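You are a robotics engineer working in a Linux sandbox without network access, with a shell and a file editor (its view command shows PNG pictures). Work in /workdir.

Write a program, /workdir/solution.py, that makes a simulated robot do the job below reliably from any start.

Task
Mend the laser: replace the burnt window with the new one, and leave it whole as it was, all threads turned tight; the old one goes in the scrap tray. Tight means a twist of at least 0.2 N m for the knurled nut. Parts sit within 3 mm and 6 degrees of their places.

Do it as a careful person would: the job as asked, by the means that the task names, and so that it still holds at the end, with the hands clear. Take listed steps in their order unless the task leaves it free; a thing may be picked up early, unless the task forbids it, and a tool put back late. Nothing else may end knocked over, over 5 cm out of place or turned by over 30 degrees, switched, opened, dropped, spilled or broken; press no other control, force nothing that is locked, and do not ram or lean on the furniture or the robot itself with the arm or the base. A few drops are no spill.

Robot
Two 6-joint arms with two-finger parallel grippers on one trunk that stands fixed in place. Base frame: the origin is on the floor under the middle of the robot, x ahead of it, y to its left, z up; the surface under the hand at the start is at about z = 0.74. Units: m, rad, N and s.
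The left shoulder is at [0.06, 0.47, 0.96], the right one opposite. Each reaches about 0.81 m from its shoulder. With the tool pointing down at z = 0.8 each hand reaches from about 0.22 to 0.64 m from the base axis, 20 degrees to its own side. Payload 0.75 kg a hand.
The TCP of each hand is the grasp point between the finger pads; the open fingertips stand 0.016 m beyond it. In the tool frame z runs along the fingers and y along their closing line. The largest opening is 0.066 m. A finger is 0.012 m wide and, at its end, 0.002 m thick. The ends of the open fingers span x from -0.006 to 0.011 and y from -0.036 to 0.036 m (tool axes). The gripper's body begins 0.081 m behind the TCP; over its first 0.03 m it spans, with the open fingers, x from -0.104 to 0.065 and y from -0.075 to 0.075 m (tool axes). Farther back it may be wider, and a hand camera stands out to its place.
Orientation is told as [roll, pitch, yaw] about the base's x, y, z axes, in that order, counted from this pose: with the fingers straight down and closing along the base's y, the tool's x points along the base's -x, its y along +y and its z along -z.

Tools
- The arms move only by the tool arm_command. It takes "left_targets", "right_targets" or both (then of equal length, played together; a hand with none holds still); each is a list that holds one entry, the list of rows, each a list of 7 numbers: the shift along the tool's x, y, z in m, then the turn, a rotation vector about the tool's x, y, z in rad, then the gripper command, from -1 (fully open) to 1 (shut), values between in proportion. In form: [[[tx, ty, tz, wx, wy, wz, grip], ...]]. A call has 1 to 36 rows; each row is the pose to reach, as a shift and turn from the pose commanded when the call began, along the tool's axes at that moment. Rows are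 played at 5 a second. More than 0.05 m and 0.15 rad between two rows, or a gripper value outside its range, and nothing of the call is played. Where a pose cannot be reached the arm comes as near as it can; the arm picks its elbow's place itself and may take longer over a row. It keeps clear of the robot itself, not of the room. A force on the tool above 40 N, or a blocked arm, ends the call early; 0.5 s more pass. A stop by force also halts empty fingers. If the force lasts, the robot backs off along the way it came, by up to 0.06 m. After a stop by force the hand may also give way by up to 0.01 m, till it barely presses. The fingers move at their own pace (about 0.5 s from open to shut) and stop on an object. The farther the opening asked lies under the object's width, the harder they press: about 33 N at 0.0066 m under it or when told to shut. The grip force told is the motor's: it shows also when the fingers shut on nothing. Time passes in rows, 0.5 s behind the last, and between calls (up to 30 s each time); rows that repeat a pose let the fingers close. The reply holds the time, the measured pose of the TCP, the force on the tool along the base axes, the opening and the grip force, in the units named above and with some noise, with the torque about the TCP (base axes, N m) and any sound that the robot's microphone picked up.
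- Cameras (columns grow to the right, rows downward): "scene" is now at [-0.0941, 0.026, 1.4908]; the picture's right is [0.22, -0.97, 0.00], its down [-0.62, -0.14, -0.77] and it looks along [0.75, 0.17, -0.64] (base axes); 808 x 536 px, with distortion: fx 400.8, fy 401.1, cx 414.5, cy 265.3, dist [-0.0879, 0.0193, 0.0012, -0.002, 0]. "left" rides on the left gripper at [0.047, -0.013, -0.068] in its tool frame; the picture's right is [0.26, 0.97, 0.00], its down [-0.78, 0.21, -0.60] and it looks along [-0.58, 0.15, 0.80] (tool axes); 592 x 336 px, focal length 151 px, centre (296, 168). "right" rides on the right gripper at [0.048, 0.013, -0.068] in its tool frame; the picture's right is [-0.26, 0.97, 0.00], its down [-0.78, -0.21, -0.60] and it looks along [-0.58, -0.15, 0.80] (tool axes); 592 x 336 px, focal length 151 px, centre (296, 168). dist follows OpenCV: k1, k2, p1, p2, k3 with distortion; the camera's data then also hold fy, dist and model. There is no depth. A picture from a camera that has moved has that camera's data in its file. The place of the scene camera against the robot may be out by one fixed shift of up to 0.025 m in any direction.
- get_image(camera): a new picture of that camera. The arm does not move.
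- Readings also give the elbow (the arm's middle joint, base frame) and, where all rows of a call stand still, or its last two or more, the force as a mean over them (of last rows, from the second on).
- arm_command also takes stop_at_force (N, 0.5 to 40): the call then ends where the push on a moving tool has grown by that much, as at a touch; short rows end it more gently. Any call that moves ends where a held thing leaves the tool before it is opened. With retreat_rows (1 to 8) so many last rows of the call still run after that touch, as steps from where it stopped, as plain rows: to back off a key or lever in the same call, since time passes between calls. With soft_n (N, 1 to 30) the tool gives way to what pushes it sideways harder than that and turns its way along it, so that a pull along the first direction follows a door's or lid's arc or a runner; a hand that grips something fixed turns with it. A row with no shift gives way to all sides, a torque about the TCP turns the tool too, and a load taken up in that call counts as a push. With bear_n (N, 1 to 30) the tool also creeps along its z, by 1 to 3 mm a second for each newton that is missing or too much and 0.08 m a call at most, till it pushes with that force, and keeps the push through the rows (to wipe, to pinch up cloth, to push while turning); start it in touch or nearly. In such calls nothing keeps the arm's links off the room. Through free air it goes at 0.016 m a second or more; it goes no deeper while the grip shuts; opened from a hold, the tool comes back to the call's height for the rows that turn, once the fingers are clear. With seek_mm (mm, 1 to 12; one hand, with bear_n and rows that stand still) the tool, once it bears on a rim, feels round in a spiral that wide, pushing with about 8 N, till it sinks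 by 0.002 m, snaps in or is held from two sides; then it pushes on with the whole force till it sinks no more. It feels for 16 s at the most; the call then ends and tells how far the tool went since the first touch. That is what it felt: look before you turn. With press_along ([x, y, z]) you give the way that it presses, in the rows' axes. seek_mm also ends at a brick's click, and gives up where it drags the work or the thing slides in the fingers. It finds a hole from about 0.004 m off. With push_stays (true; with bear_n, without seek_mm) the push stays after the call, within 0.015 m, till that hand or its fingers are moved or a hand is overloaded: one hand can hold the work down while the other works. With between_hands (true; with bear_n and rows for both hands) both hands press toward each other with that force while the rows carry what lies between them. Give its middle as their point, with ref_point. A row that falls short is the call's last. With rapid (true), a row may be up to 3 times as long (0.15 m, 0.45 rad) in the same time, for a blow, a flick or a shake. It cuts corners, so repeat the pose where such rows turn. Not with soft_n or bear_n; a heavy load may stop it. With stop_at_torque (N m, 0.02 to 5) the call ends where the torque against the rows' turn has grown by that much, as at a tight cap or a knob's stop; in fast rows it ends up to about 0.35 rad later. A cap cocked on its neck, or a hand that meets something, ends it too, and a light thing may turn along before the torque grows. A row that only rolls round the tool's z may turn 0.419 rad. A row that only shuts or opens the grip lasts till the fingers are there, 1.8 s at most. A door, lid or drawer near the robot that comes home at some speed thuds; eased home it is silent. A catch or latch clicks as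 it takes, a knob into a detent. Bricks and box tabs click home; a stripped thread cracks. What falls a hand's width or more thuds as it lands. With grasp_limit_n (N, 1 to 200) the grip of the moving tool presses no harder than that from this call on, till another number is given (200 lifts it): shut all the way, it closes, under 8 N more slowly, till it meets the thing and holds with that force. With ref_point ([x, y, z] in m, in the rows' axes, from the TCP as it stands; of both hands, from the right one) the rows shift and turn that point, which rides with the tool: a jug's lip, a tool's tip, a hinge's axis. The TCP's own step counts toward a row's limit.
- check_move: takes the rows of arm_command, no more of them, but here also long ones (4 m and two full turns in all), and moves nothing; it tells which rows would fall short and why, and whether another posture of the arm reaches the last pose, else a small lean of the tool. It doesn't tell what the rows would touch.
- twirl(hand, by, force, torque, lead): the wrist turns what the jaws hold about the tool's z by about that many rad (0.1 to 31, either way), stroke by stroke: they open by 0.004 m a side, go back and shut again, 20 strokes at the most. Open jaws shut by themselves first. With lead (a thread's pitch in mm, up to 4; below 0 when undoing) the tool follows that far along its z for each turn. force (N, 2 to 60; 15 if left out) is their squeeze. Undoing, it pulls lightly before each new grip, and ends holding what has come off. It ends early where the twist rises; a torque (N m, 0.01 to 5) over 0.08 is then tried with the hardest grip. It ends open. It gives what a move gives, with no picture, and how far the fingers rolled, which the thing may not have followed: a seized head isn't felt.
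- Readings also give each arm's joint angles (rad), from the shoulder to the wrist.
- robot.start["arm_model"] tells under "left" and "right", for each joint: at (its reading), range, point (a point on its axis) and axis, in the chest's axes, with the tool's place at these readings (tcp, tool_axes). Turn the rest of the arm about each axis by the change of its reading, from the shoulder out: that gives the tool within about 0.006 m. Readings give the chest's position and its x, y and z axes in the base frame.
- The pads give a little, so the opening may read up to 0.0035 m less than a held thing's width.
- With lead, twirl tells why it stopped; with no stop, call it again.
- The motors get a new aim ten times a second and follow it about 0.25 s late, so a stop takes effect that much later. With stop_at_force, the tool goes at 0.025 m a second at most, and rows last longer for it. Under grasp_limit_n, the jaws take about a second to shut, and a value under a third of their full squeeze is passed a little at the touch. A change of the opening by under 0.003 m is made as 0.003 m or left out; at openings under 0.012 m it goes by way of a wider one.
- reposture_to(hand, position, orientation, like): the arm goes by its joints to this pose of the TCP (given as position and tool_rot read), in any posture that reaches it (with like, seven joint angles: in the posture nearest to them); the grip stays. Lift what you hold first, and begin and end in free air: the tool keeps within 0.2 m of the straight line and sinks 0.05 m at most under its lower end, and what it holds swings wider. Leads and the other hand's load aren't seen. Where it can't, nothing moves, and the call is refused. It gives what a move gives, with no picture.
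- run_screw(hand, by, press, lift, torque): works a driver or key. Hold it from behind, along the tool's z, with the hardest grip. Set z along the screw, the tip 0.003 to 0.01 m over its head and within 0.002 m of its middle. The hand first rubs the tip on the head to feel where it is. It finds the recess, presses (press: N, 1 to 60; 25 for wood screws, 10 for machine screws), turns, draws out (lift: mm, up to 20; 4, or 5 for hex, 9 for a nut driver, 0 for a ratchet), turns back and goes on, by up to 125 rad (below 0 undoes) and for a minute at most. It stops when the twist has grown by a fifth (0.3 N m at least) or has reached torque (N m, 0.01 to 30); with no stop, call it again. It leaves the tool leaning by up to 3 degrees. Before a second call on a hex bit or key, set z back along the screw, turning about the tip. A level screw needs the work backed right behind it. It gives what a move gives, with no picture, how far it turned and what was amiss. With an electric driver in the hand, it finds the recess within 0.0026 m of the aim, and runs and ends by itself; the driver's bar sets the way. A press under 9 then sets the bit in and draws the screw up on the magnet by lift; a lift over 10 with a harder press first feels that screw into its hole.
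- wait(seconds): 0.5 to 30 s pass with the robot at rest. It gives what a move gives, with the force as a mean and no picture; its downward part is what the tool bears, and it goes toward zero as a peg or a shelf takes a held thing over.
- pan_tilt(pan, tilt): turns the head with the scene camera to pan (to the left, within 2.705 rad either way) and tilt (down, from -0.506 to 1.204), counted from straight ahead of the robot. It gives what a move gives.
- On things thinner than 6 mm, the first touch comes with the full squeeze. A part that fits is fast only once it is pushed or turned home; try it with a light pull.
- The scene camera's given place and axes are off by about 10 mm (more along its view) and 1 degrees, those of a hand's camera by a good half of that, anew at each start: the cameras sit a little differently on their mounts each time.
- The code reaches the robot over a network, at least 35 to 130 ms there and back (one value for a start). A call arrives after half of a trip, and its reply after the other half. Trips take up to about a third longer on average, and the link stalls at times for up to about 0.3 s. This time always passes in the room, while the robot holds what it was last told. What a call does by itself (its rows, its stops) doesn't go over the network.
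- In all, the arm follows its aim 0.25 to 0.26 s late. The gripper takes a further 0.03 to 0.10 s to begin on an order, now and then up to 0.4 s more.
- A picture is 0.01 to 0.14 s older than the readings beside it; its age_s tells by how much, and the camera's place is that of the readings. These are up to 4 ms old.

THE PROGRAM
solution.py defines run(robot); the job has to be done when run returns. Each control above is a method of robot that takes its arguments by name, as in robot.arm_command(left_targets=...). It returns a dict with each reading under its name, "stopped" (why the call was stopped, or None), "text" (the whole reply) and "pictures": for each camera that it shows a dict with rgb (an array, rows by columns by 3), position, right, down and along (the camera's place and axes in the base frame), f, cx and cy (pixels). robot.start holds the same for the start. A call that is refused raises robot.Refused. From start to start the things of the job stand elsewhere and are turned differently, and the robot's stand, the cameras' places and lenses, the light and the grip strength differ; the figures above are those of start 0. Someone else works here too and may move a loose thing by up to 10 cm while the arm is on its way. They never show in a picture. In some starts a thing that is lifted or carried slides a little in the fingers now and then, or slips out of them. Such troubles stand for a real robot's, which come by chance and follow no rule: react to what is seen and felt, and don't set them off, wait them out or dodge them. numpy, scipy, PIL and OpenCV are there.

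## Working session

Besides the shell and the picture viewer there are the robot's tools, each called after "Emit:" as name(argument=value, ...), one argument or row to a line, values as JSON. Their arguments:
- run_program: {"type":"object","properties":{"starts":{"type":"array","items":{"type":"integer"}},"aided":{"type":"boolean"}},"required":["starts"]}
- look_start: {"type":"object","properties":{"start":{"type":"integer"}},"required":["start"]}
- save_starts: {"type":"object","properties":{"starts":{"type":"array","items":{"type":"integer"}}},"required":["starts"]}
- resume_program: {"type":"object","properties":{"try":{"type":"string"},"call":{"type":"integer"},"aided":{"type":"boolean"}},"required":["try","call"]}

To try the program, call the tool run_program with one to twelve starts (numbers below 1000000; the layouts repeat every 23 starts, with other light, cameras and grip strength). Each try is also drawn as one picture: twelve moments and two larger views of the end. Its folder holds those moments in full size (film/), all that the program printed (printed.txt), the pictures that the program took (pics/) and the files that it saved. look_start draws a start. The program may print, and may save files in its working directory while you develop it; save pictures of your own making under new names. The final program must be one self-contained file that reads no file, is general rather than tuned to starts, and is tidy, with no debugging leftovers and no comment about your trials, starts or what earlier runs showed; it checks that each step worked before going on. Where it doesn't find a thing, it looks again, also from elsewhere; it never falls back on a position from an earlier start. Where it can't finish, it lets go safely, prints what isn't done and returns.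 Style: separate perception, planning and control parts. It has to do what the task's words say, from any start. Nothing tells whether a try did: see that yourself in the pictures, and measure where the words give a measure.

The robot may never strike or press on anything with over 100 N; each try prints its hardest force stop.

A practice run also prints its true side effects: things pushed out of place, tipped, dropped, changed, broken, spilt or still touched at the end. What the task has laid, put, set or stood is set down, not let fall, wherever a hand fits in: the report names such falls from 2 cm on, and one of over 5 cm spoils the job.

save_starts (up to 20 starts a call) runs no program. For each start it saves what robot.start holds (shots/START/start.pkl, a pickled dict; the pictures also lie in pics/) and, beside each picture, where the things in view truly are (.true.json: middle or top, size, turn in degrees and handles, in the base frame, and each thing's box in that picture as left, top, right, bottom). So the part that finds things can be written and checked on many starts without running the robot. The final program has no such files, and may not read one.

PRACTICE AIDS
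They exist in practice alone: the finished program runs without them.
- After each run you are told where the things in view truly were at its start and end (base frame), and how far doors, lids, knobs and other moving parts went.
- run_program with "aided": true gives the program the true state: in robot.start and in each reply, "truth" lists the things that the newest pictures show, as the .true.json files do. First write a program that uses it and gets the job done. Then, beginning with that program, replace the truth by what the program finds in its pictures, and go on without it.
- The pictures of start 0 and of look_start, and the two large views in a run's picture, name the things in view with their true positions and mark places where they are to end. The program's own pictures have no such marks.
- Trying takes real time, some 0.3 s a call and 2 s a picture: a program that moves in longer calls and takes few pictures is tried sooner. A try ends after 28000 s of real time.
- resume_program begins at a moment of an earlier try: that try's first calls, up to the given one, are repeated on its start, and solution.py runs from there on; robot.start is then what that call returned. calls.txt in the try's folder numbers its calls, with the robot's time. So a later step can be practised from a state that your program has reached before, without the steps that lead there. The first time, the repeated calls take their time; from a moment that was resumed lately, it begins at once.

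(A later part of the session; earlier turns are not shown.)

View /workdir/pics/all0.png

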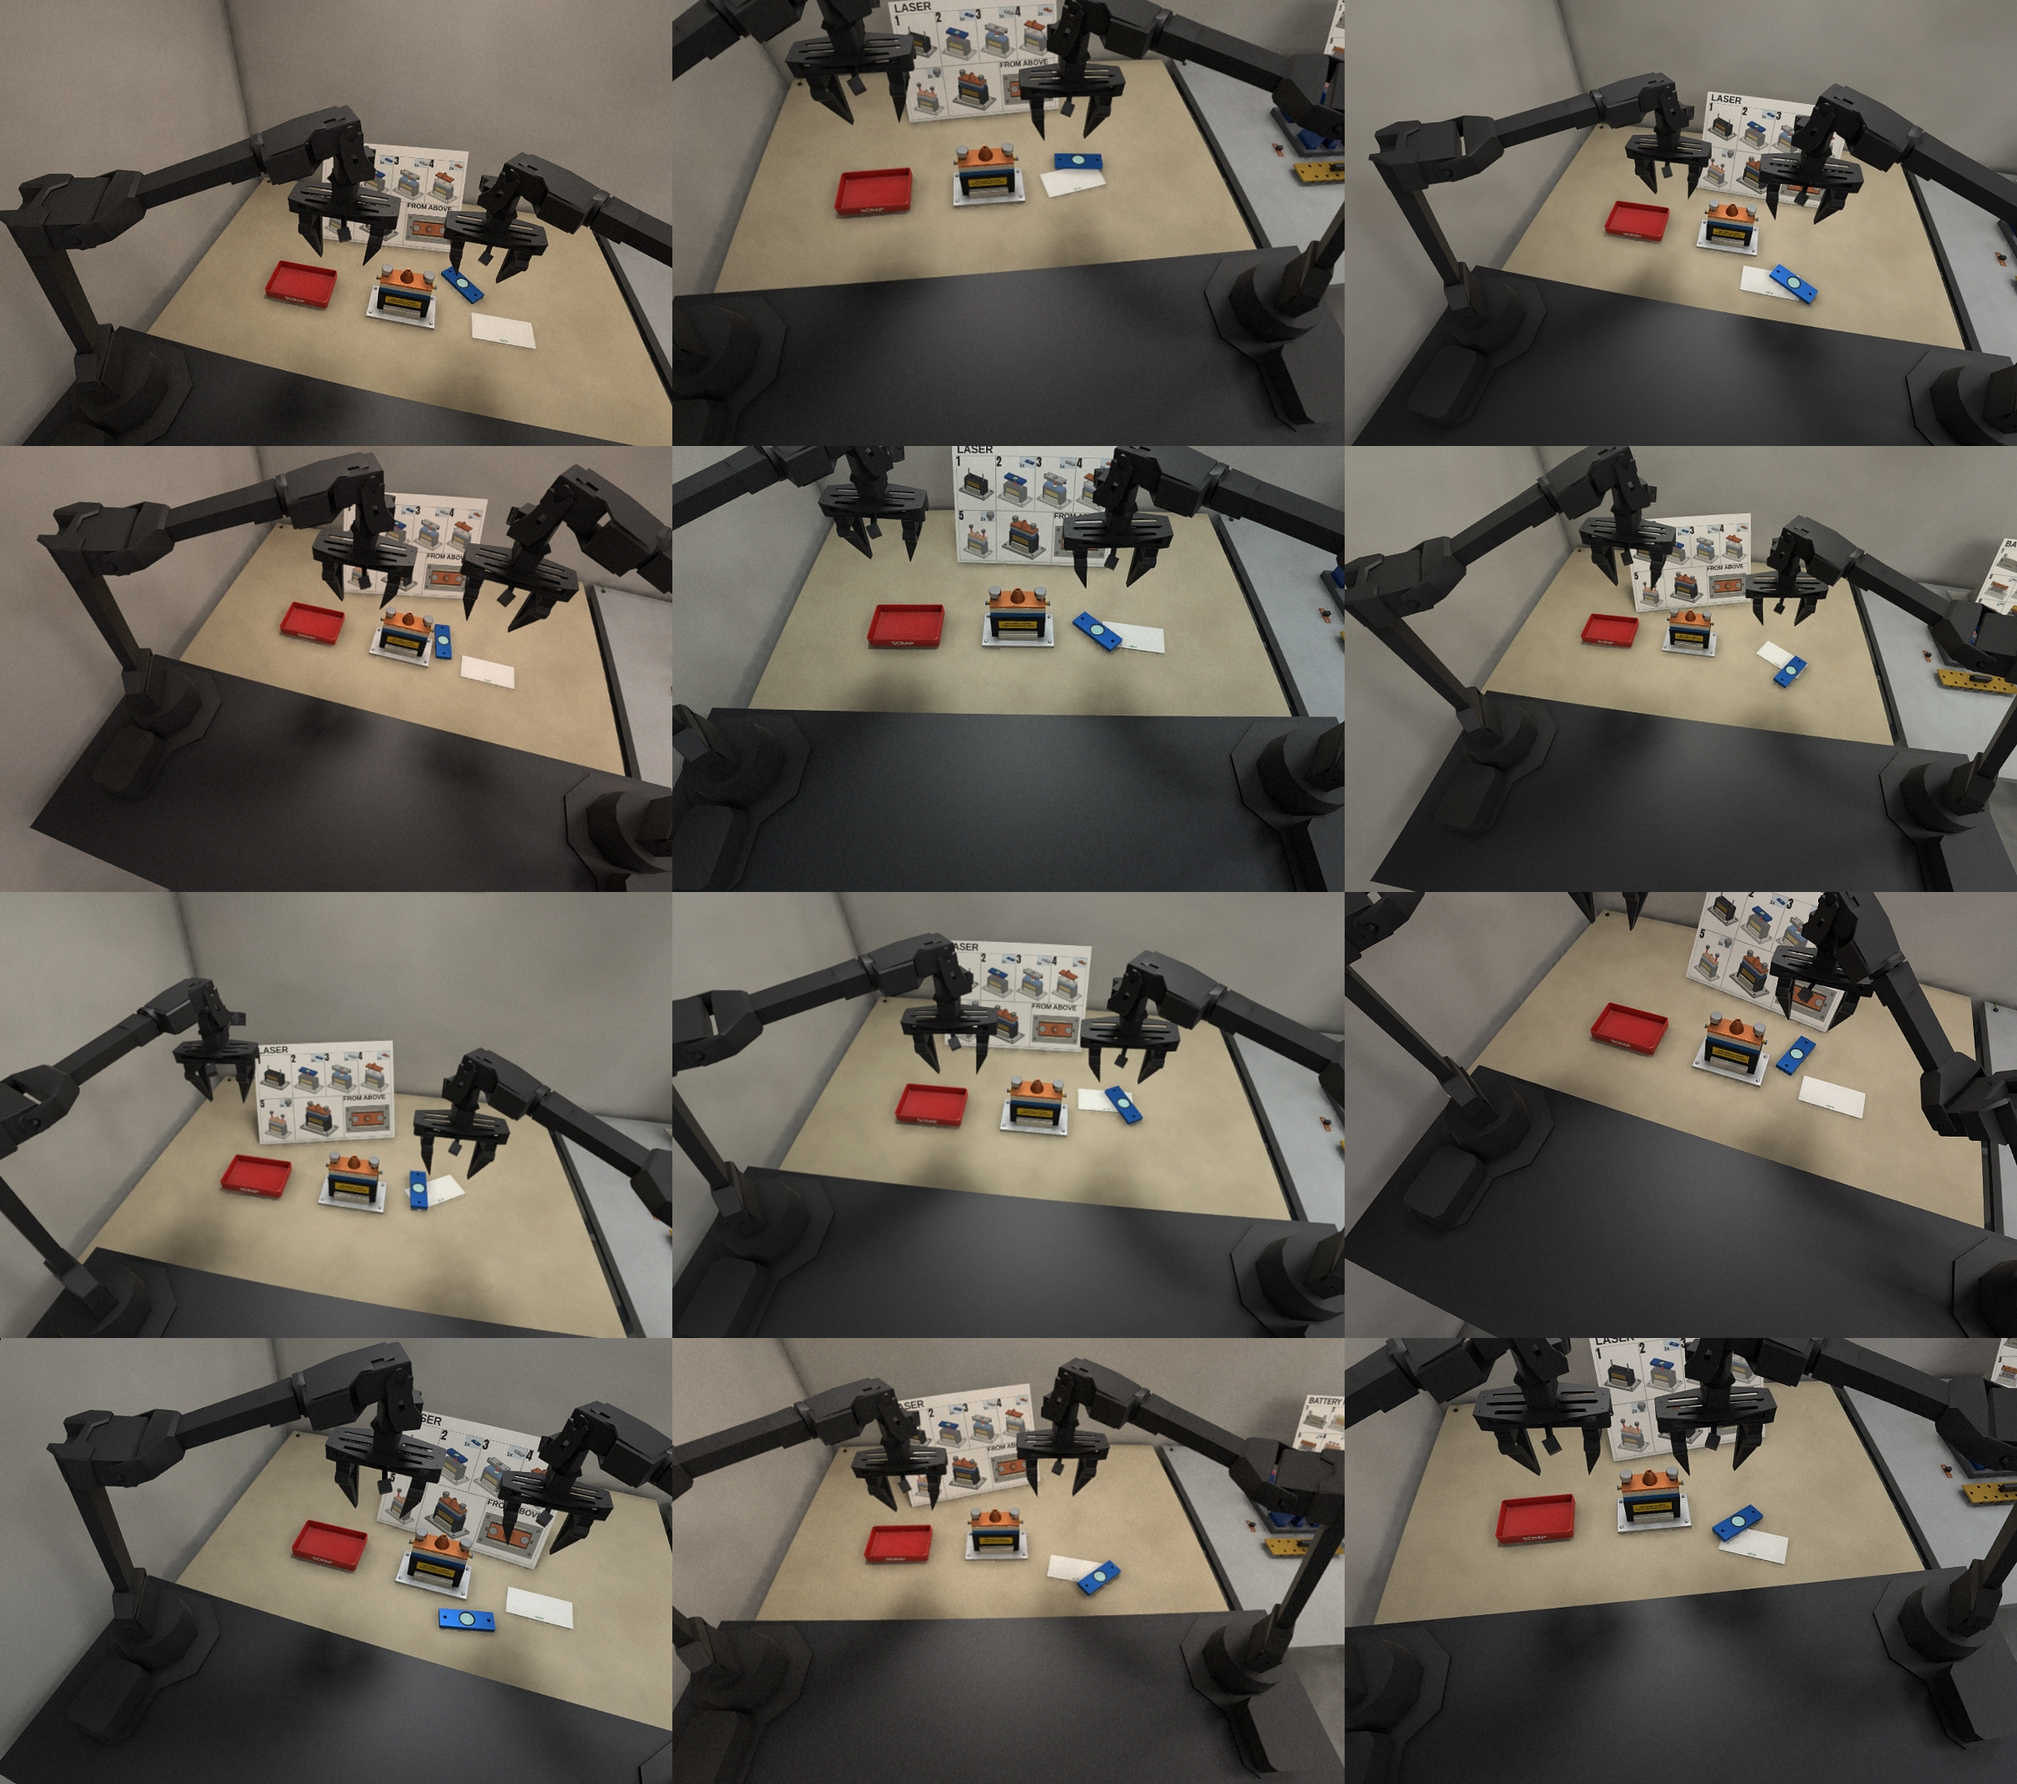

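View /workdir/pics/all1.png

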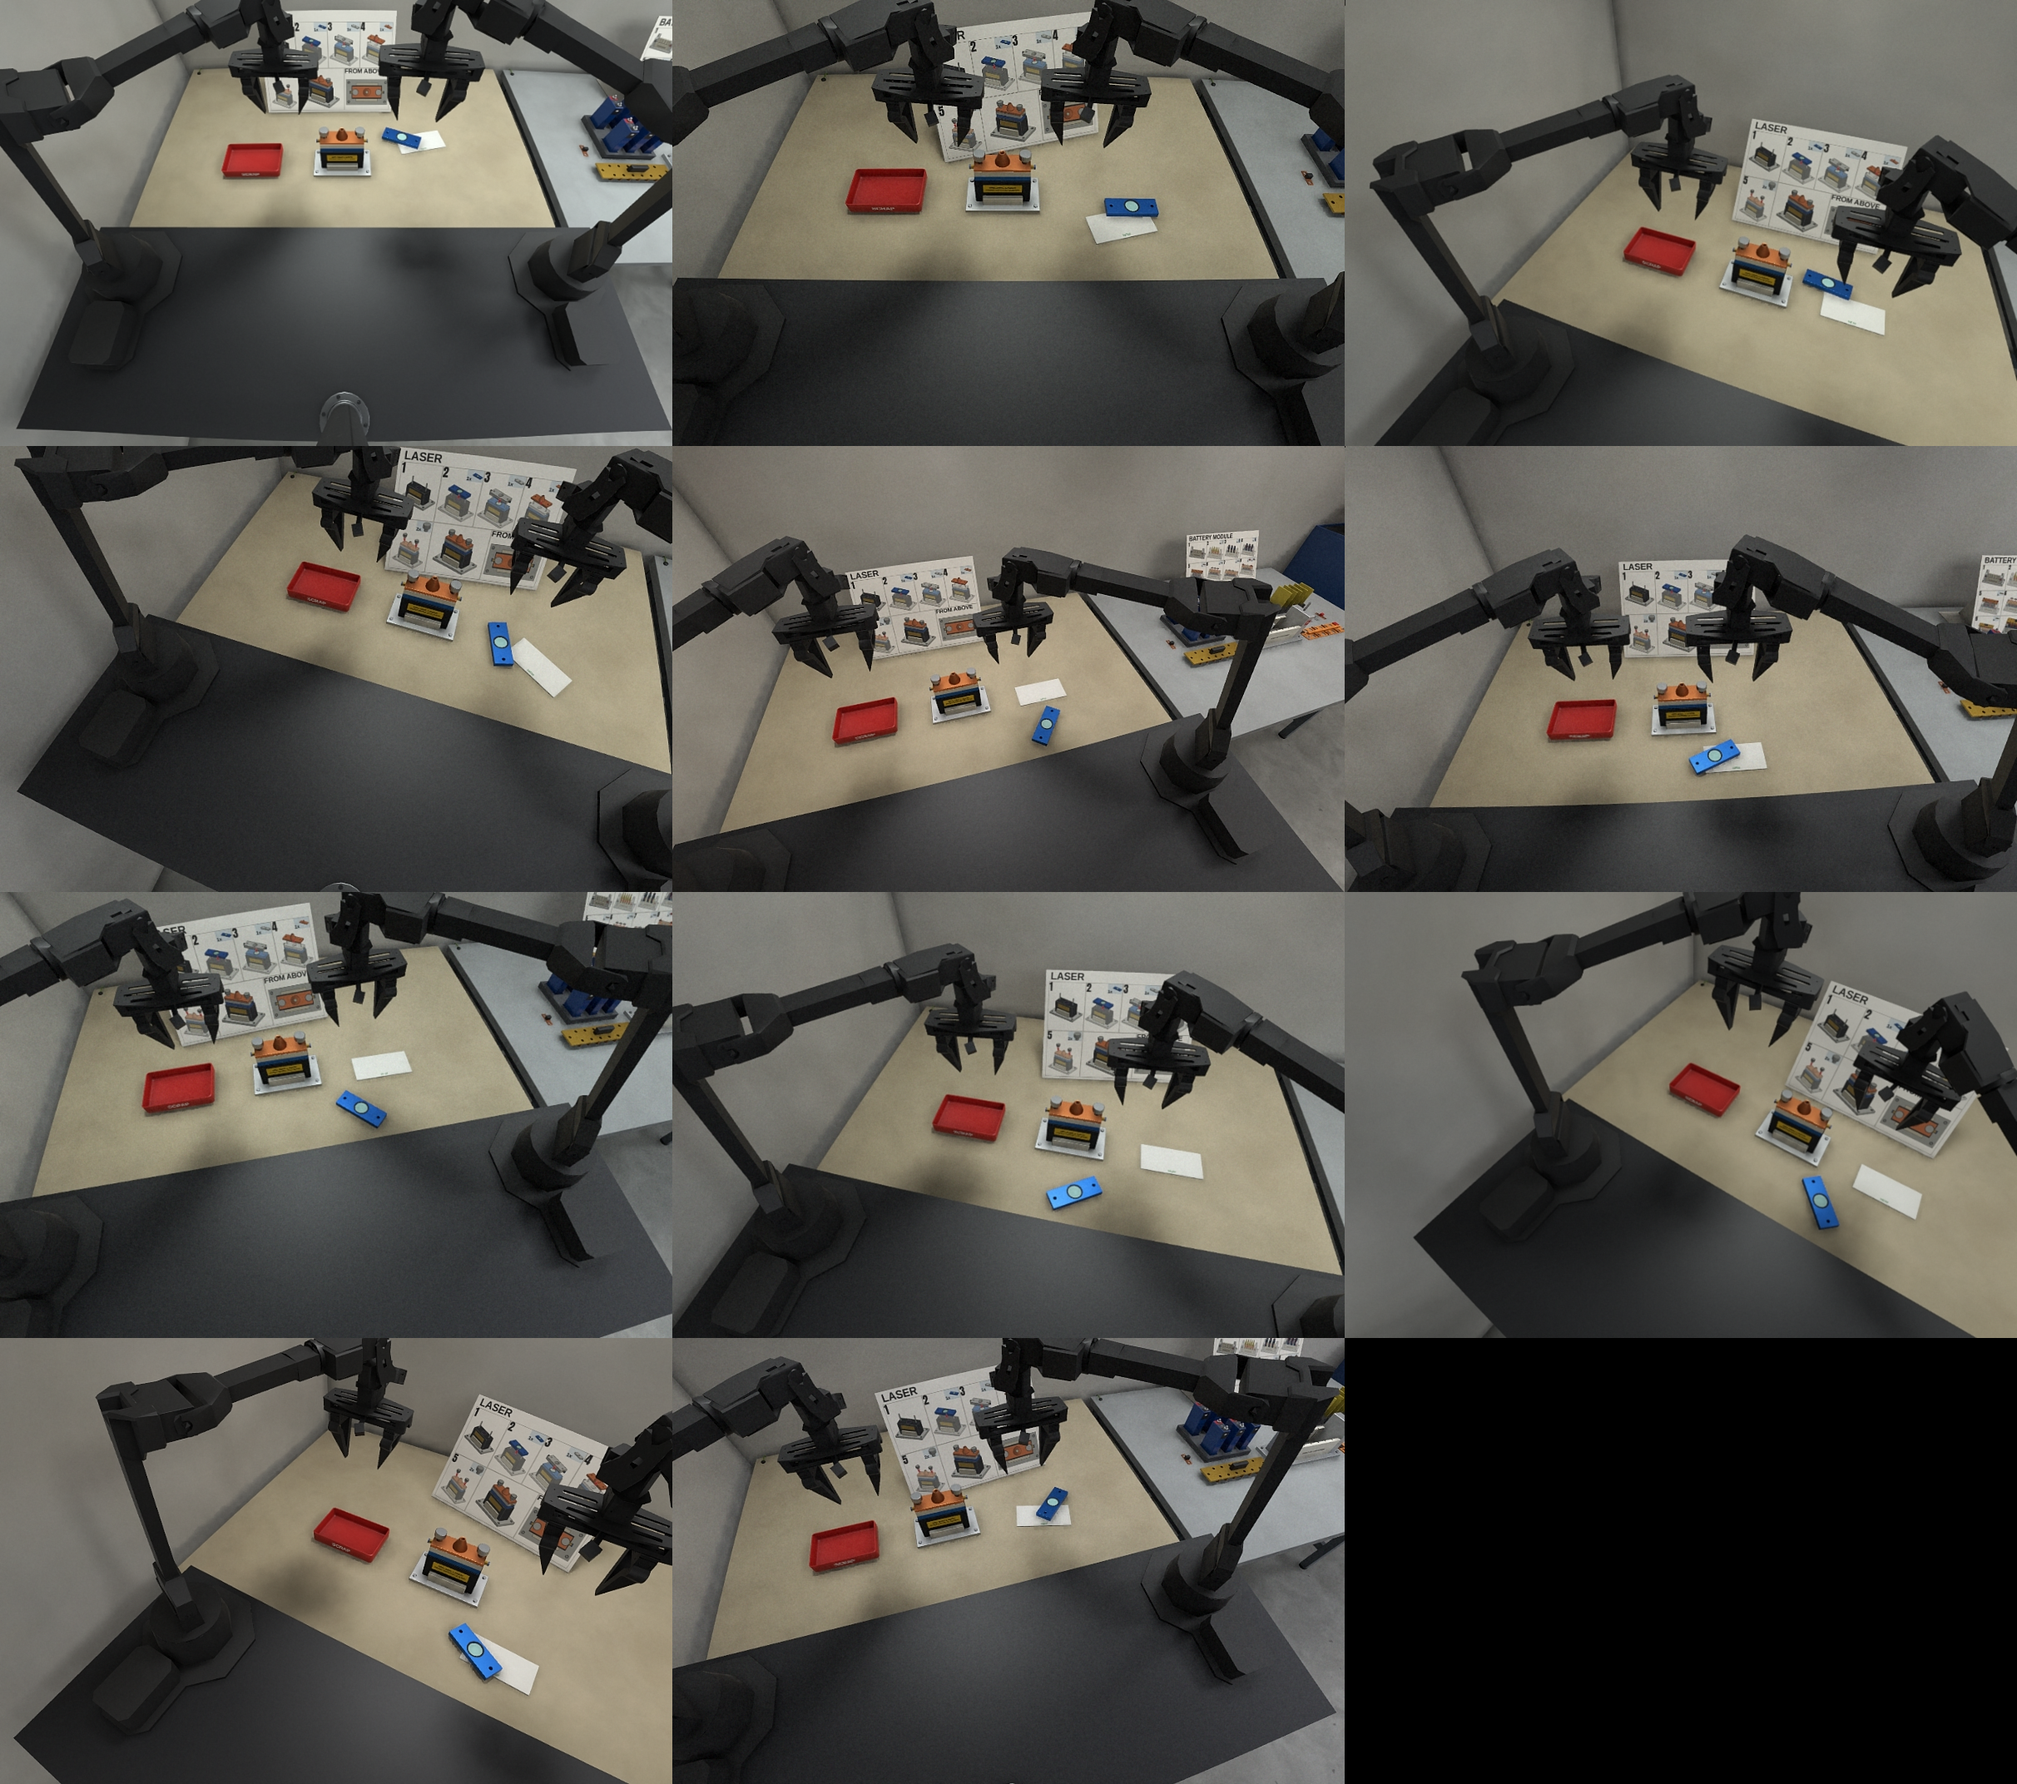

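```bash
mkdir -p /workdir/dev && cd /workdir && cat > dev/lib0.py <<'EOF'
import numpy as np, cv2, pickle
from scipy.spatial.transform import Rotation as Rot
R0 = np.diag([-1.0, 1.0, -1.0])
def rpy2R(rpy): return Rot.from_euler('xyz', rpy).as_matrix() @ R0
def R2rpy(R): return Rot.from_matrix(R @ R0.T).as_euler('xyz')
def down(yaw, pitch=0, roll=0): return rpy2R([roll, pitch, yaw])
class Arm:
    def __init__(s, robot, side):
        s.robot, s.side = robot, side
        s.last = robot.start
        s.cp = np.array(robot.start[side+'_position']); s.cR = rpy2R(robot.start[side+'_tool_rot'])
        s.grip = -1.0
    @property
    def p(s): return np.array(s.last[s.side+'_position'])
    @property
    def R(s): return rpy2R(s.last[s.side+'_tool_rot'])
    def move(s, p, R=None, grip=None, step=0.03, rstep=0.14, hold=0, **kw):
        p = np.array(p, float); R = s.cR if R is None else R
        if grip is not None: s.grip = grip
        d = s.cR.T @ (p - s.cp); w = Rot.from_matrix(s.cR.T @ R).as_rotvec()
        n = max(1, int(np.ceil(max(np.linalg.norm(d)/step, np.linalg.norm(w)/rstep))))
        rows = [[*(d*k/n), *(w*k/n), s.grip] for k in range(1, n+1)]
        rows += [rows[-1]]*hold
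        r = s.robot.arm_command(**{s.side+'_targets': [[[float(v) for v in x] for x in rows]]}, **kw)
        s.last = r; s.cp, s.cR = p, R
        return r
    def info(s, tag=''):
        r = s.last
        print(tag, 't', r['time_s'], 'p', s.p, 'err', np.round((s.p-s.cp)*1000,1), 'roterr', np.round(np.degrees(Rot.from_matrix(s.R@s.cR.T).as_rotvec()),2), 'F', r[s.side+'_wrist_force'], 'T', r[s.side+'_wrist_torque'], 'w', r[s.side+'_width'], 'gf', r[s.side+'_gripper_force'], 'q', r[s.side+'_joint angles'], r['stopped'])
EOF
cat > dev/exp1.py <<'EOF'
def run(robot):
    L, Rr = Arm(robot,'left'), Arm(robot,'right')
    r = L.move([0.30,0.36,1.05], down(0)); L.info('L'); print(r['text']); print(r.keys(), r['pictures'].keys())
    Rr.move([0.30,-0.36,1.05], down(0)); Rr.info('R')
    r = robot.pan_tilt(pan=0, tilt=0.8); print(r['text'], r['pictures'].keys())
    r = robot.get_image(camera='scene'); print(r['text'], r.keys())
    log=[]
    for p,R in [([0.45,0.0,1.05],down(0,-0.5)),([0.52,0.05,1.0],down(0,-0.7)),([0.52,-0.08,1.0],down(0,-0.7)),([0.443,0.01,1.0],down(0)),([0.443,0.01,0.93],down(0)),([0.40,0.01,0.93],down(0)),([0.36,0.01,0.90],down(0)),([0.34,0.01,0.84],down(0)),([0.36,0.01,0.95],down(0)),([0.443,-0.038,0.95],down(0)),([0.443,-0.038,0.95],down(1.57)),([0.443,0.01,0.93],down(1.57)),([0.443,-0.10,0.93],down(1.57)),([0.443,-0.12,0.86],down(1.57)),([0.443,-0.12,0.95],down(1.57)),([0.55,-0.143,0.85],down(0.77)),([0.55,-0.143,0.79],down(0.77))]:
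        Rr.move(p,R); Rr.info('R')
        r=robot.get_image(camera='right'); log.append(r)
    pickle.dump(log,open('log.pkl','wb'))
EOF
cat dev/lib0.py dev/exp1.py > solution.py
```

```text
(no output)
```

Emit:
run_program(
  starts=[0],
  aided=true,
)

```text
start 0: the program ran to its end; ended at 35 s after 38 calls; force stops 0; side effects: none; picture: runs/004_start0/film.png
truly, at the start (base frame, m): new window middle [0.55, -0.143, 0.746], turned 44.0 degrees; air jet block middle [0.443, 0.01, 0.84], turned -90.0 degrees; copper nozzle middle [0.443, 0.01, 0.865], turned -90.0 degrees; knurled nut middle [0.443, 0.058, 0.868], turned -90.0 degrees; knurled nut middle [0.443, -0.038, 0.868], turned -90.0 degrees; burnt window middle [0.443, 0.01, 0.826], turned -90.0 degrees; scrap tray top [0.448, 0.28, 0.744], turned -90.0 degrees; clean pad middle [0.428, -0.24, 0.742], turned -90.0 degrees; scrap tray middle [0.448, 0.28, 0.755], turned -90.0 degrees
truly, at the end (base frame, m): new window middle [0.55, -0.143, 0.746], turned 44.0 degrees; air jet block middle [0.443, 0.01, 0.84], turned -90.0 degrees; copper nozzle middle [0.443, 0.01, 0.865], turned -90.0 degrees; knurled nut middle [0.443, 0.058, 0.868], turned -90.0 degrees; knurled nut middle [0.443, -0.038, 0.868], turned -90.0 degrees; burnt window middle [0.443, 0.01, 0.826], turned -90.0 degrees; scrap tray top [0.448, 0.28, 0.744], turned -90.0 degrees; clean pad middle [0.428, -0.24, 0.742], turned -90.0 degrees; scrap tray middle [0.448, 0.28, 0.755], turned -90.0 degrees; leaflet middle [0.751, 0.091, 0.873], turned -86.0 degrees
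 T [-0.19, 0.25, 0.02] w 0.0661 gf 0.0 q [0.873, 0.653, 0.0, 0.888, 0.049, 1.681, 0.881] None
R t 16.9 p [ 0.3425 -0.0694  0.9784] err [-57.5 -79.4  48.4] roterr [-1.31  4.41 -0.06] F [11.5, 16.5, 2.6] T [-0.28, 0.22, 0.04] w 0.0661 gf 0.0 q [0.937, 0.531, 0.0, 1.079, 0.049, 1.597, 0.937] None
R t 18.0 p [ 0.3016 -0.0694  0.9517] err [-58.4 -79.4  51.7] roterr [-1.31  4.3  -0.12] F [10.2, 15.0, 0.6] T [-0.34, 0.08, 0.09] w 0.0661 gf 0.0 q [1.005, 0.45, 0.0, 1.299, 0.052, 1.452, 1.0] None
R t 19.4 p [ 0.276  -0.0691  0.9014] err [-64.  -79.1  61.4] roterr [-0.4   3.61  0.01] F [5.3, 8.0, 0.5] T [-0.31, 0.07, 0.06] w 0.0661 gf 0.1 q [1.054, 0.442, 0.0, 1.487, 0.054, 1.251, 1.035] None
R t 21.0 p [ 0.3015 -0.0683  0.999 ] err [-58.5 -78.3  49. ] roterr [-1.19  4.41 -0.18] F [-1.3, 0.4, -7.3] T [0.27, -0.09, -0.08] w 0.0661 gf 0.0 q [1.007, 0.435, 0.0, 1.164, 0.054, 1.6, 1.007] None
R t 22.5 p [ 0.3819 -0.1171  1.0117] err [-61.1 -79.1  61.7] roterr [ 0.63  3.38 -0.13] F [-11.7, -11.9, -6.9] T [0.32, -0.18, -0.06] w 0.0661 gf 0.0 q [0.81, 0.45, 0.0, 1.098, 0.052, 1.628, 0.812] None
R t 25.9 p [ 0.3837 -0.1172  1.0112] err [-59.3 -79.2  61.2] roterr [ 0.41  3.55 -0.1 ] F [-11.7, -10.1, -5.6] T [0.33, -0.24, -0.04] w 0.0661 gf 0.1 q [0.808, 0.459, 0.0, 1.084, 0.051, 1.637, -0.757] None
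R t 27.0 p [ 0.3841 -0.0718  0.9927] err [-58.9 -81.8  62.7] roterr [0.23 3.61 0.06] F [-13.4, -15.0, -4.9] T [0.26, -0.22, 0.0] w 0.0661 gf 0.1 q [0.869, 0.614, 0.0, 0.887, 0.049, 1.679, -0.698] None
R t 28.6 p [ 0.3844 -0.1777  0.9796] err [-58.6 -77.7  49.6] roterr [-0.8   4.98  0.08] F [12.2, 10.0, 2.2] T [-0.16, 0.32, -0.04] w 0.0661 gf 0.1 q [0.712, 0.335, 0.0, 1.388, 0.047, 1.494, -0.864] None
R t 29.9 p [ 0.3787 -0.1966  0.9158] err [-64.3 -76.6  55.8] roterr [-0.29  4.41  0.16] F [7.5, 7.3, 0.4] T [-0.2, 0.26, 0.02] w 0.0661 gf 0.0 q [0.688, 0.328, 0.0, 1.616, 0.047, 1.26, -0.901] None
R t 31.3 p [ 0.3834 -0.1959  0.994 ] err [-59.6 -75.9  44. ] roterr [-0.7   5.1   0.43] F [1.4, 1.0, -6.3] T [0.22, -0.19, 0.03] w 0.0661 gf 0.1 q [0.681, 0.286, 0.0, 1.412, 0.045, 1.522, -0.901] None
R t 33.3 p [ 0.4815 -0.2209  0.9038] err [-68.5 -77.9  53.8] roterr [0.41 3.84 0.39] F [-12.7, -7.2, -0.4] T [-0.12, 0.37, 0.05] w 0.0661 gf 0.0 q [0.518, 0.565, 0.0, 1.269, 0.04, 1.365, -0.269] None
R t 34.4 p [ 0.4834 -0.2203  0.8496] err [-66.6 -77.3  59.6] roterr [0.69 3.15 0.07] F [2.2, 1.0, 4.9] T [-0.18, 0.28, 0.04] w 0.0661 gf 0.1 q [0.518, 0.628, 0.0, 1.351, 0.04, 1.208, -0.269] None
```

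```bash
cd /workdir/runs/004_start0; ls . pics film; cat printed.txt | head -80; cat calls.txt | head -20
```

```text
.:
calls.txt
film
film.png
log.pkl
pics
printed.txt
solution.py

film:
00_0s.png
01_6s.png
02_6s.png
03_6s.png
04_12s.png
05_12s.png
06_18s.png
07_18s.png
08_26s.png
09_31s.png
10_31s.png
11_35s.png

pics:
000_left.json
000_left.png
000_right.json
000_right.png
000_scene.json
000_scene.png
005_scene.json
005_scene.png
007_right.json
007_right.png
009_right.json
009_right.png
012_right.json
012_right.png
014_right.json
014_right.png
016_right.json
016_right.png
018_right.json
018_right.png
021_right.json
021_right.png
023_right.json
023_right.png
025_right.json
025_right.png
027_right.json
027_right.png
030_right.json
030_right.png
032_right.json
032_right.png
034_right.json
034_right.png
036_right.json
036_right.png
039_right.json
039_right.png
041_right.json
041_right.png
043_right.json
043_right.png
L t 2.4 p [0.3025 0.3587 1.0452] err [ 2.5 -1.3 -4.8] roterr [-0.12  0.92  0.12] F [10.5, -4.5, 4.1] T [0.17, 0.22, 0.0] w 0.0661 gf 0.1 q [0.424, -0.293, 0.0, 1.929, 0.007, 1.52, 0.424] None
time_s: 2.4
left_position: [0.3025, 0.3587, 1.0452]
left_tool_rot: [-0.002, 0.016, 0.002]
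left_wrist_force: [10.5, -4.5, 4.1]
left_wrist_torque: [0.17, 0.22, 0.0]
left_width: 0.0661
left_gripper_force: 0.1
left_joint angles: [0.424, -0.293, 0.0, 1.929, 0.007, 1.52, 0.424]
left_elbow: [0.0331, 0.4819, 1.2641]
right_position: [0.3366, -0.1099, 1.0328]
right_tool_rot: [-0.008, 0.005, 0.0]
right_wrist_force: [3.0, 4.6, 2.3]
right_wrist_torque: [-0.35, 0.13, -0.01]
right_width: 0.0661
right_gripper_force: 0.1
right_joint angles: [0.916, 0.34, 0.0, 1.199, 0.0, 1.613, 0.915]
right_elbow: [0.1549, -0.3461, 1.223]
left joints allow a turn about the tool's z of: [3.316, -2.618]
chest position: [-0.0002, -0.0, 0.96]
chest axes: [[1.0, 0.0, 0.0], [0.0, 1.0, 0.0], [0.0, 0.0, 1.0]]
head pan, tilt: [0.227, 0.696]
dict_keys(['stopped', 'text', 'time_s', 'left_position', 'left_tool_rot', 'left_wrist_force', 'left_wrist_torque', 'left_width', 'left_gripper_force', 'left_joint angles', 'left_elbow', 'right_position', 'right_tool_rot', 'right_wrist_force', 'right_wrist_torque', 'right_width', 'right_gripper_force', 'right_joint angles', 'right_elbow', "left joints allow a turn about the tool's z of", 'chest position', 'chest axes', 'head pan, tilt', 'truth', 'pictures']) dict_keys([])
R t 4.8 p [ 0.3026 -0.3575  1.0481] err [ 2.6  2.5 -1.9] roterr [ 0.17  0.29 -0.  ] F [9.2, 4.9, 2.3] T [0.09, -0.39, -0.01] w 0.0661 gf 0.0 q [0.431, -0.298, 0.0, 1.925, 0.005, 1.52, 0.429] None
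time_s: 6.1
left_position: [0.302, 0.3597, 1.0449]
left_tool_rot: [-0.002, 0.016, 0.004]
left_wrist_force: [9.5, -5.2, 3.0]
left_wrist_torque: [0.13, 0.16, 0.01]
left_width: 0.0661
left_gripper_force: 0.1
left_joint angles: [0.421, -0.295, 0.0, 1.932, 0.009, 1.52, 0.424]
left_elbow: [0.0319, 0.4819, 1.264]
right_position: [0.3021, -0.3586, 1.0476]
right_tool_rot: [0.004, 0.007, -0.002]
right_wrist_force: [8.5, 5.1, 1.0]
right_wrist_torque: [0.03, -0.32, 0.02]
right_width: 0.0661
right_gripper_force: 0.0
right_joint angles: [0.428, -0.302, 0.0, 1.929, 0.005, 1.52, 0.428]
right_elbow: [0.0309, -0.483, 1.2638]
chest position: [-0.0002, -0.0, 0.96]
chest axes: [[1.0, 0.0, 0.0], [0.0, 1.0, 0.0], [0.0, 0.0, 1.0]]
head pan, tilt: [-0.002, 0.801] dict_keys([])
taken dict_keys(['stopped', 'text', 'taken', 'truth', 'pictures'])
R t 9.7 p [ 0.4466 -0.0121  1.0605] err [ -3.4 -12.1  10.5] roterr [ 1.56  0.27 -0.07] F [0.1, -1.5, 2.6] T [0.34, -0.14, 0.15] w 0.0661 gf 0.1 q [0.998, 0.869, 0.0, 0.262, -0.4, 1.695, 0.892] None
R t 10.6 p [ 0.4491 -0.0111  1.0497] err [-70.9 -61.1  49.7] roterr [ 0.47 11.74 -0.11] F [-4.9, -8.0, -1.3] T [0.14, 0.01, 0.09] w 0.0661 gf 0.1 q [1.0, 0.887, 0.0, 0.265, -0.412, 1.691, 0.892] None
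R t 12.4 p [ 0.4506 -0.1376  1.0364] err [-69.4 -57.6  36.4] roterr [-0.79 12.6  -0.28] F [11.8, 13.8, 4.4] T [-0.25, 0.13, -0.14] w 0.0661 gf 0.1 q [0.843, 0.314, 0.0, 1.302, -0.386, 1.229, 0.92] None
R t 14.3 p [ 0.3897 -0.0689  1.0661] err [-53.3 -78.9  66.1] roterr [ 0.8   2.58 -0.13] F [-1.4, -3.0, 1.1] T [0.23, -0.27, -0.02] w 0.0661 gf 0.0 q [0.866, 0.822, 0.0, 0.244, 0.051, 2.094, 0.892] None
R t 15.7 p [ 0.3829 -0.0706  0.9724] err [-60.1 -80.6  42.4] roterr [-1.7   4.99 -0.44] F [15.8, 18.2, 3.2] T [-0.19, 0.25, 0.02] w 0.0661 gf 0.0 q [0.873, 0.653, 0.0, 0.888, 0.049, 1.681, 0.881] None
R t 16.9 p [ 0.3425 -0.0694  0.9784] err [-57.5 -79.4  48.4] roterr [-1.31  4.41 -0.06] F [11.5, 16.5, 2.6] T [-0.28, 0.22, 0.04] w 0.0661 gf 0.0 q [0.937, 0.531, 0.0, 1.079, 0.049, 1.597, 0.937] None
R t 18.0 p [ 0.3016 -0.0694  0.9517] err [-58.4 -79.4  51.7] roterr [-1.31  4.3  -0.12] F [10.2, 15.0, 0.6] T [-0.34, 0.08, 0.09] w 0.0661 gf 0.0 q [1.005, 0.45, 0.0, 1.299, 0.052, 1.452, 1.0] None
R t 19.4 p [ 0.276  -0.0691  0.9014] err [-64.  -79.1  61.4] roterr [-0.4   3.61  0.01] F [5.3, 8.0, 0.5] T [-0.31, 0.07, 0.06] w 0.0661 gf 0.1 q [1.054, 0.442, 0.0, 1.487, 0.054, 1.251, 1.035] None
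R t 21.0 p [ 0.3015 -0.0683  0.999 ] err [-58.5 -78.3  49. ] roterr [-1.19  4.41 -0.18] F [-1.3, 0.4, -7.3] T [0.27, -0.09, -0.08] w 0.0661 gf 0.0 q [1.007, 0.435, 0.0, 1.164, 0.054, 1.6, 1.007] None
R t 22.5 p [ 0.3819 -0.1171  1.0117] err [-61.1 -79.1  61.7] roterr [ 0.63  3.38 -0.13] F [-11.7, -11.9, -6.9] T [0.32, -0.18, -0.06] w 0.0661 gf 0.0 q [0.81, 0.45, 0.0, 1.098, 0.052, 1.628, 0.812] None
R t 25.9 p [ 0.3837 -0.1172  1.0112] err [-59.3 -79.2  61.2] roterr [ 0.41  3.55 -0.1 ] F [-11.7, -10.1, -5.6] T [0.33, -0.24, -0.04] w 0.0661 gf 0.1 q [0.808, 0.459, 0.0, 1.084, 0.051, 1.637, -0.757] None
R t 27.0 p [ 0.3841 -0.0718  0.9927] err [-58.9 -81.8  62.7] roterr [0.23 3.61 0.06] F [-13.4, -15.0, -4.9] T [0.26, -0.22, 0.0] w 0.0661 gf 0.1 q [0.869, 0.614, 0.0, 0.887, 0.049, 1.679, -0.698] None
R t 28.6 p [ 0.3844 -0.1777  0.9796] err [-58.6 -77.7  49.6] roterr [-0.8   4.98  0.08] F [12.2, 10.0, 2.2] T [-0.16, 0.32, -0.04] w 0.0661 gf 0.1 q [0.712, 0.335, 0.0, 1.388, 0.047, 1.494, -0.864] None
R t 29.9 p [ 0.3787 -0.1966  0.9158] err [-64.3 -76.6  55.8] roterr [-0.29  4.41  0.16] F [7.5, 7.3, 0.4] T [-0.2, 0.26, 0.02] w 0.0661 gf 0.0 q [0.688, 0.328, 0.0, 1.616, 0.047, 1.26, -0.901] None
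R t 31.3 p [ 0.3834 -0.1959  0.994 ] err [-59.6 -75.9  44. ] roterr [-0.7   5.1   0.43] F [1.4, 1.0, -6.3] T [0.22, -0.19, 0.03] w 0.0661 gf 0.1 q [0.681, 0.286, 0.0, 1.412, 0.045, 1.522, -0.901] None
R t 33.3 p [ 0.4815 -0.2209  0.9038] err [-68.5 -77.9  53.8] roterr [0.41 3.84 0.39] F [-12.7, -7.2, -0.4] T [-0.12, 0.37, 0.05] w 0.0661 gf 0.0 q [0.518, 0.565, 0.0, 1.269, 0.04, 1.365, -0.269] None
R t 34.4 p [ 0.4834 -0.2203  0.8496] err [-66.6 -77.3  59.6] roterr [0.69 3.15 0.07] F [2.2, 1.0, 4.9] T [-0.18, 0.28, 0.04] w 0.0661 gf 0.1 q [0.518, 0.628, 0.0, 1.351, 0.04, 1.208, -0.269] None
1 2.4 s arm_command
2 4.8 s arm_command
3 6.1 s pan_tilt
4 6.2 s get_image
5 9.7 s arm_command
6 9.8 s get_image
7 10.6 s arm_command
8 10.7 s get_image
9 12.4 s arm_command
10 12.5 s get_image
11 14.3 s arm_command
12 14.4 s get_image
13 15.7 s arm_command
14 15.8 s get_image
15 16.9 s arm_command
16 17.0 s get_image
17 18.0 s arm_command
18 18.1 s get_image
19 19.4 s arm_command
20 19.5 s get_image
```

```bash
cd /workdir; cat > dev/mont.py <<'EOF'
import sys
from PIL import Image, ImageDraw
def mont(files, out, cols=2, scale=1.0, crop=None):
    ims=[Image.open(f).convert('RGB') for f in files]
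    if crop: ims=[i.crop(crop) for i in ims]
    ims=[i.resize((int(i.width*scale),int(i.height*scale)),Image.BICUBIC) for i in ims]
    w=max(i.width for i in ims); h=max(i.height for i in ims)
    rows=(len(ims)+cols-1)//cols
    W=Image.new('RGB',(w*cols,h*rows))
    for k,i in enumerate(ims):
        ImageDraw.Draw(i).text((3,3),files[k].split('/')[-1],fill=(0,255,0))
        W.paste(i,(w*(k%cols),h*(k//cols)))
    W.save(out)
if __name__=='__main__':
    out=sys.argv[1]; cols=int(sys.argv[2]); scale=float(sys.argv[3]); a=sys.argv[4:]
    crop=None
    if ',' in a[0]: crop=tuple(int(v) for v in a[0].split(',')); a=a[1:]
    mont(a,out,cols,scale,crop)
EOF
python3 dev/mont.py pics/a.png 1 4 260,90,600,400 runs/004_start0/pics/005_scene.png
python3 dev/mont.py pics/b.png 2 1.5 runs/004_start0/pics/{009,021,023,036,041,043}_right.png
```

```text
(no output)
```

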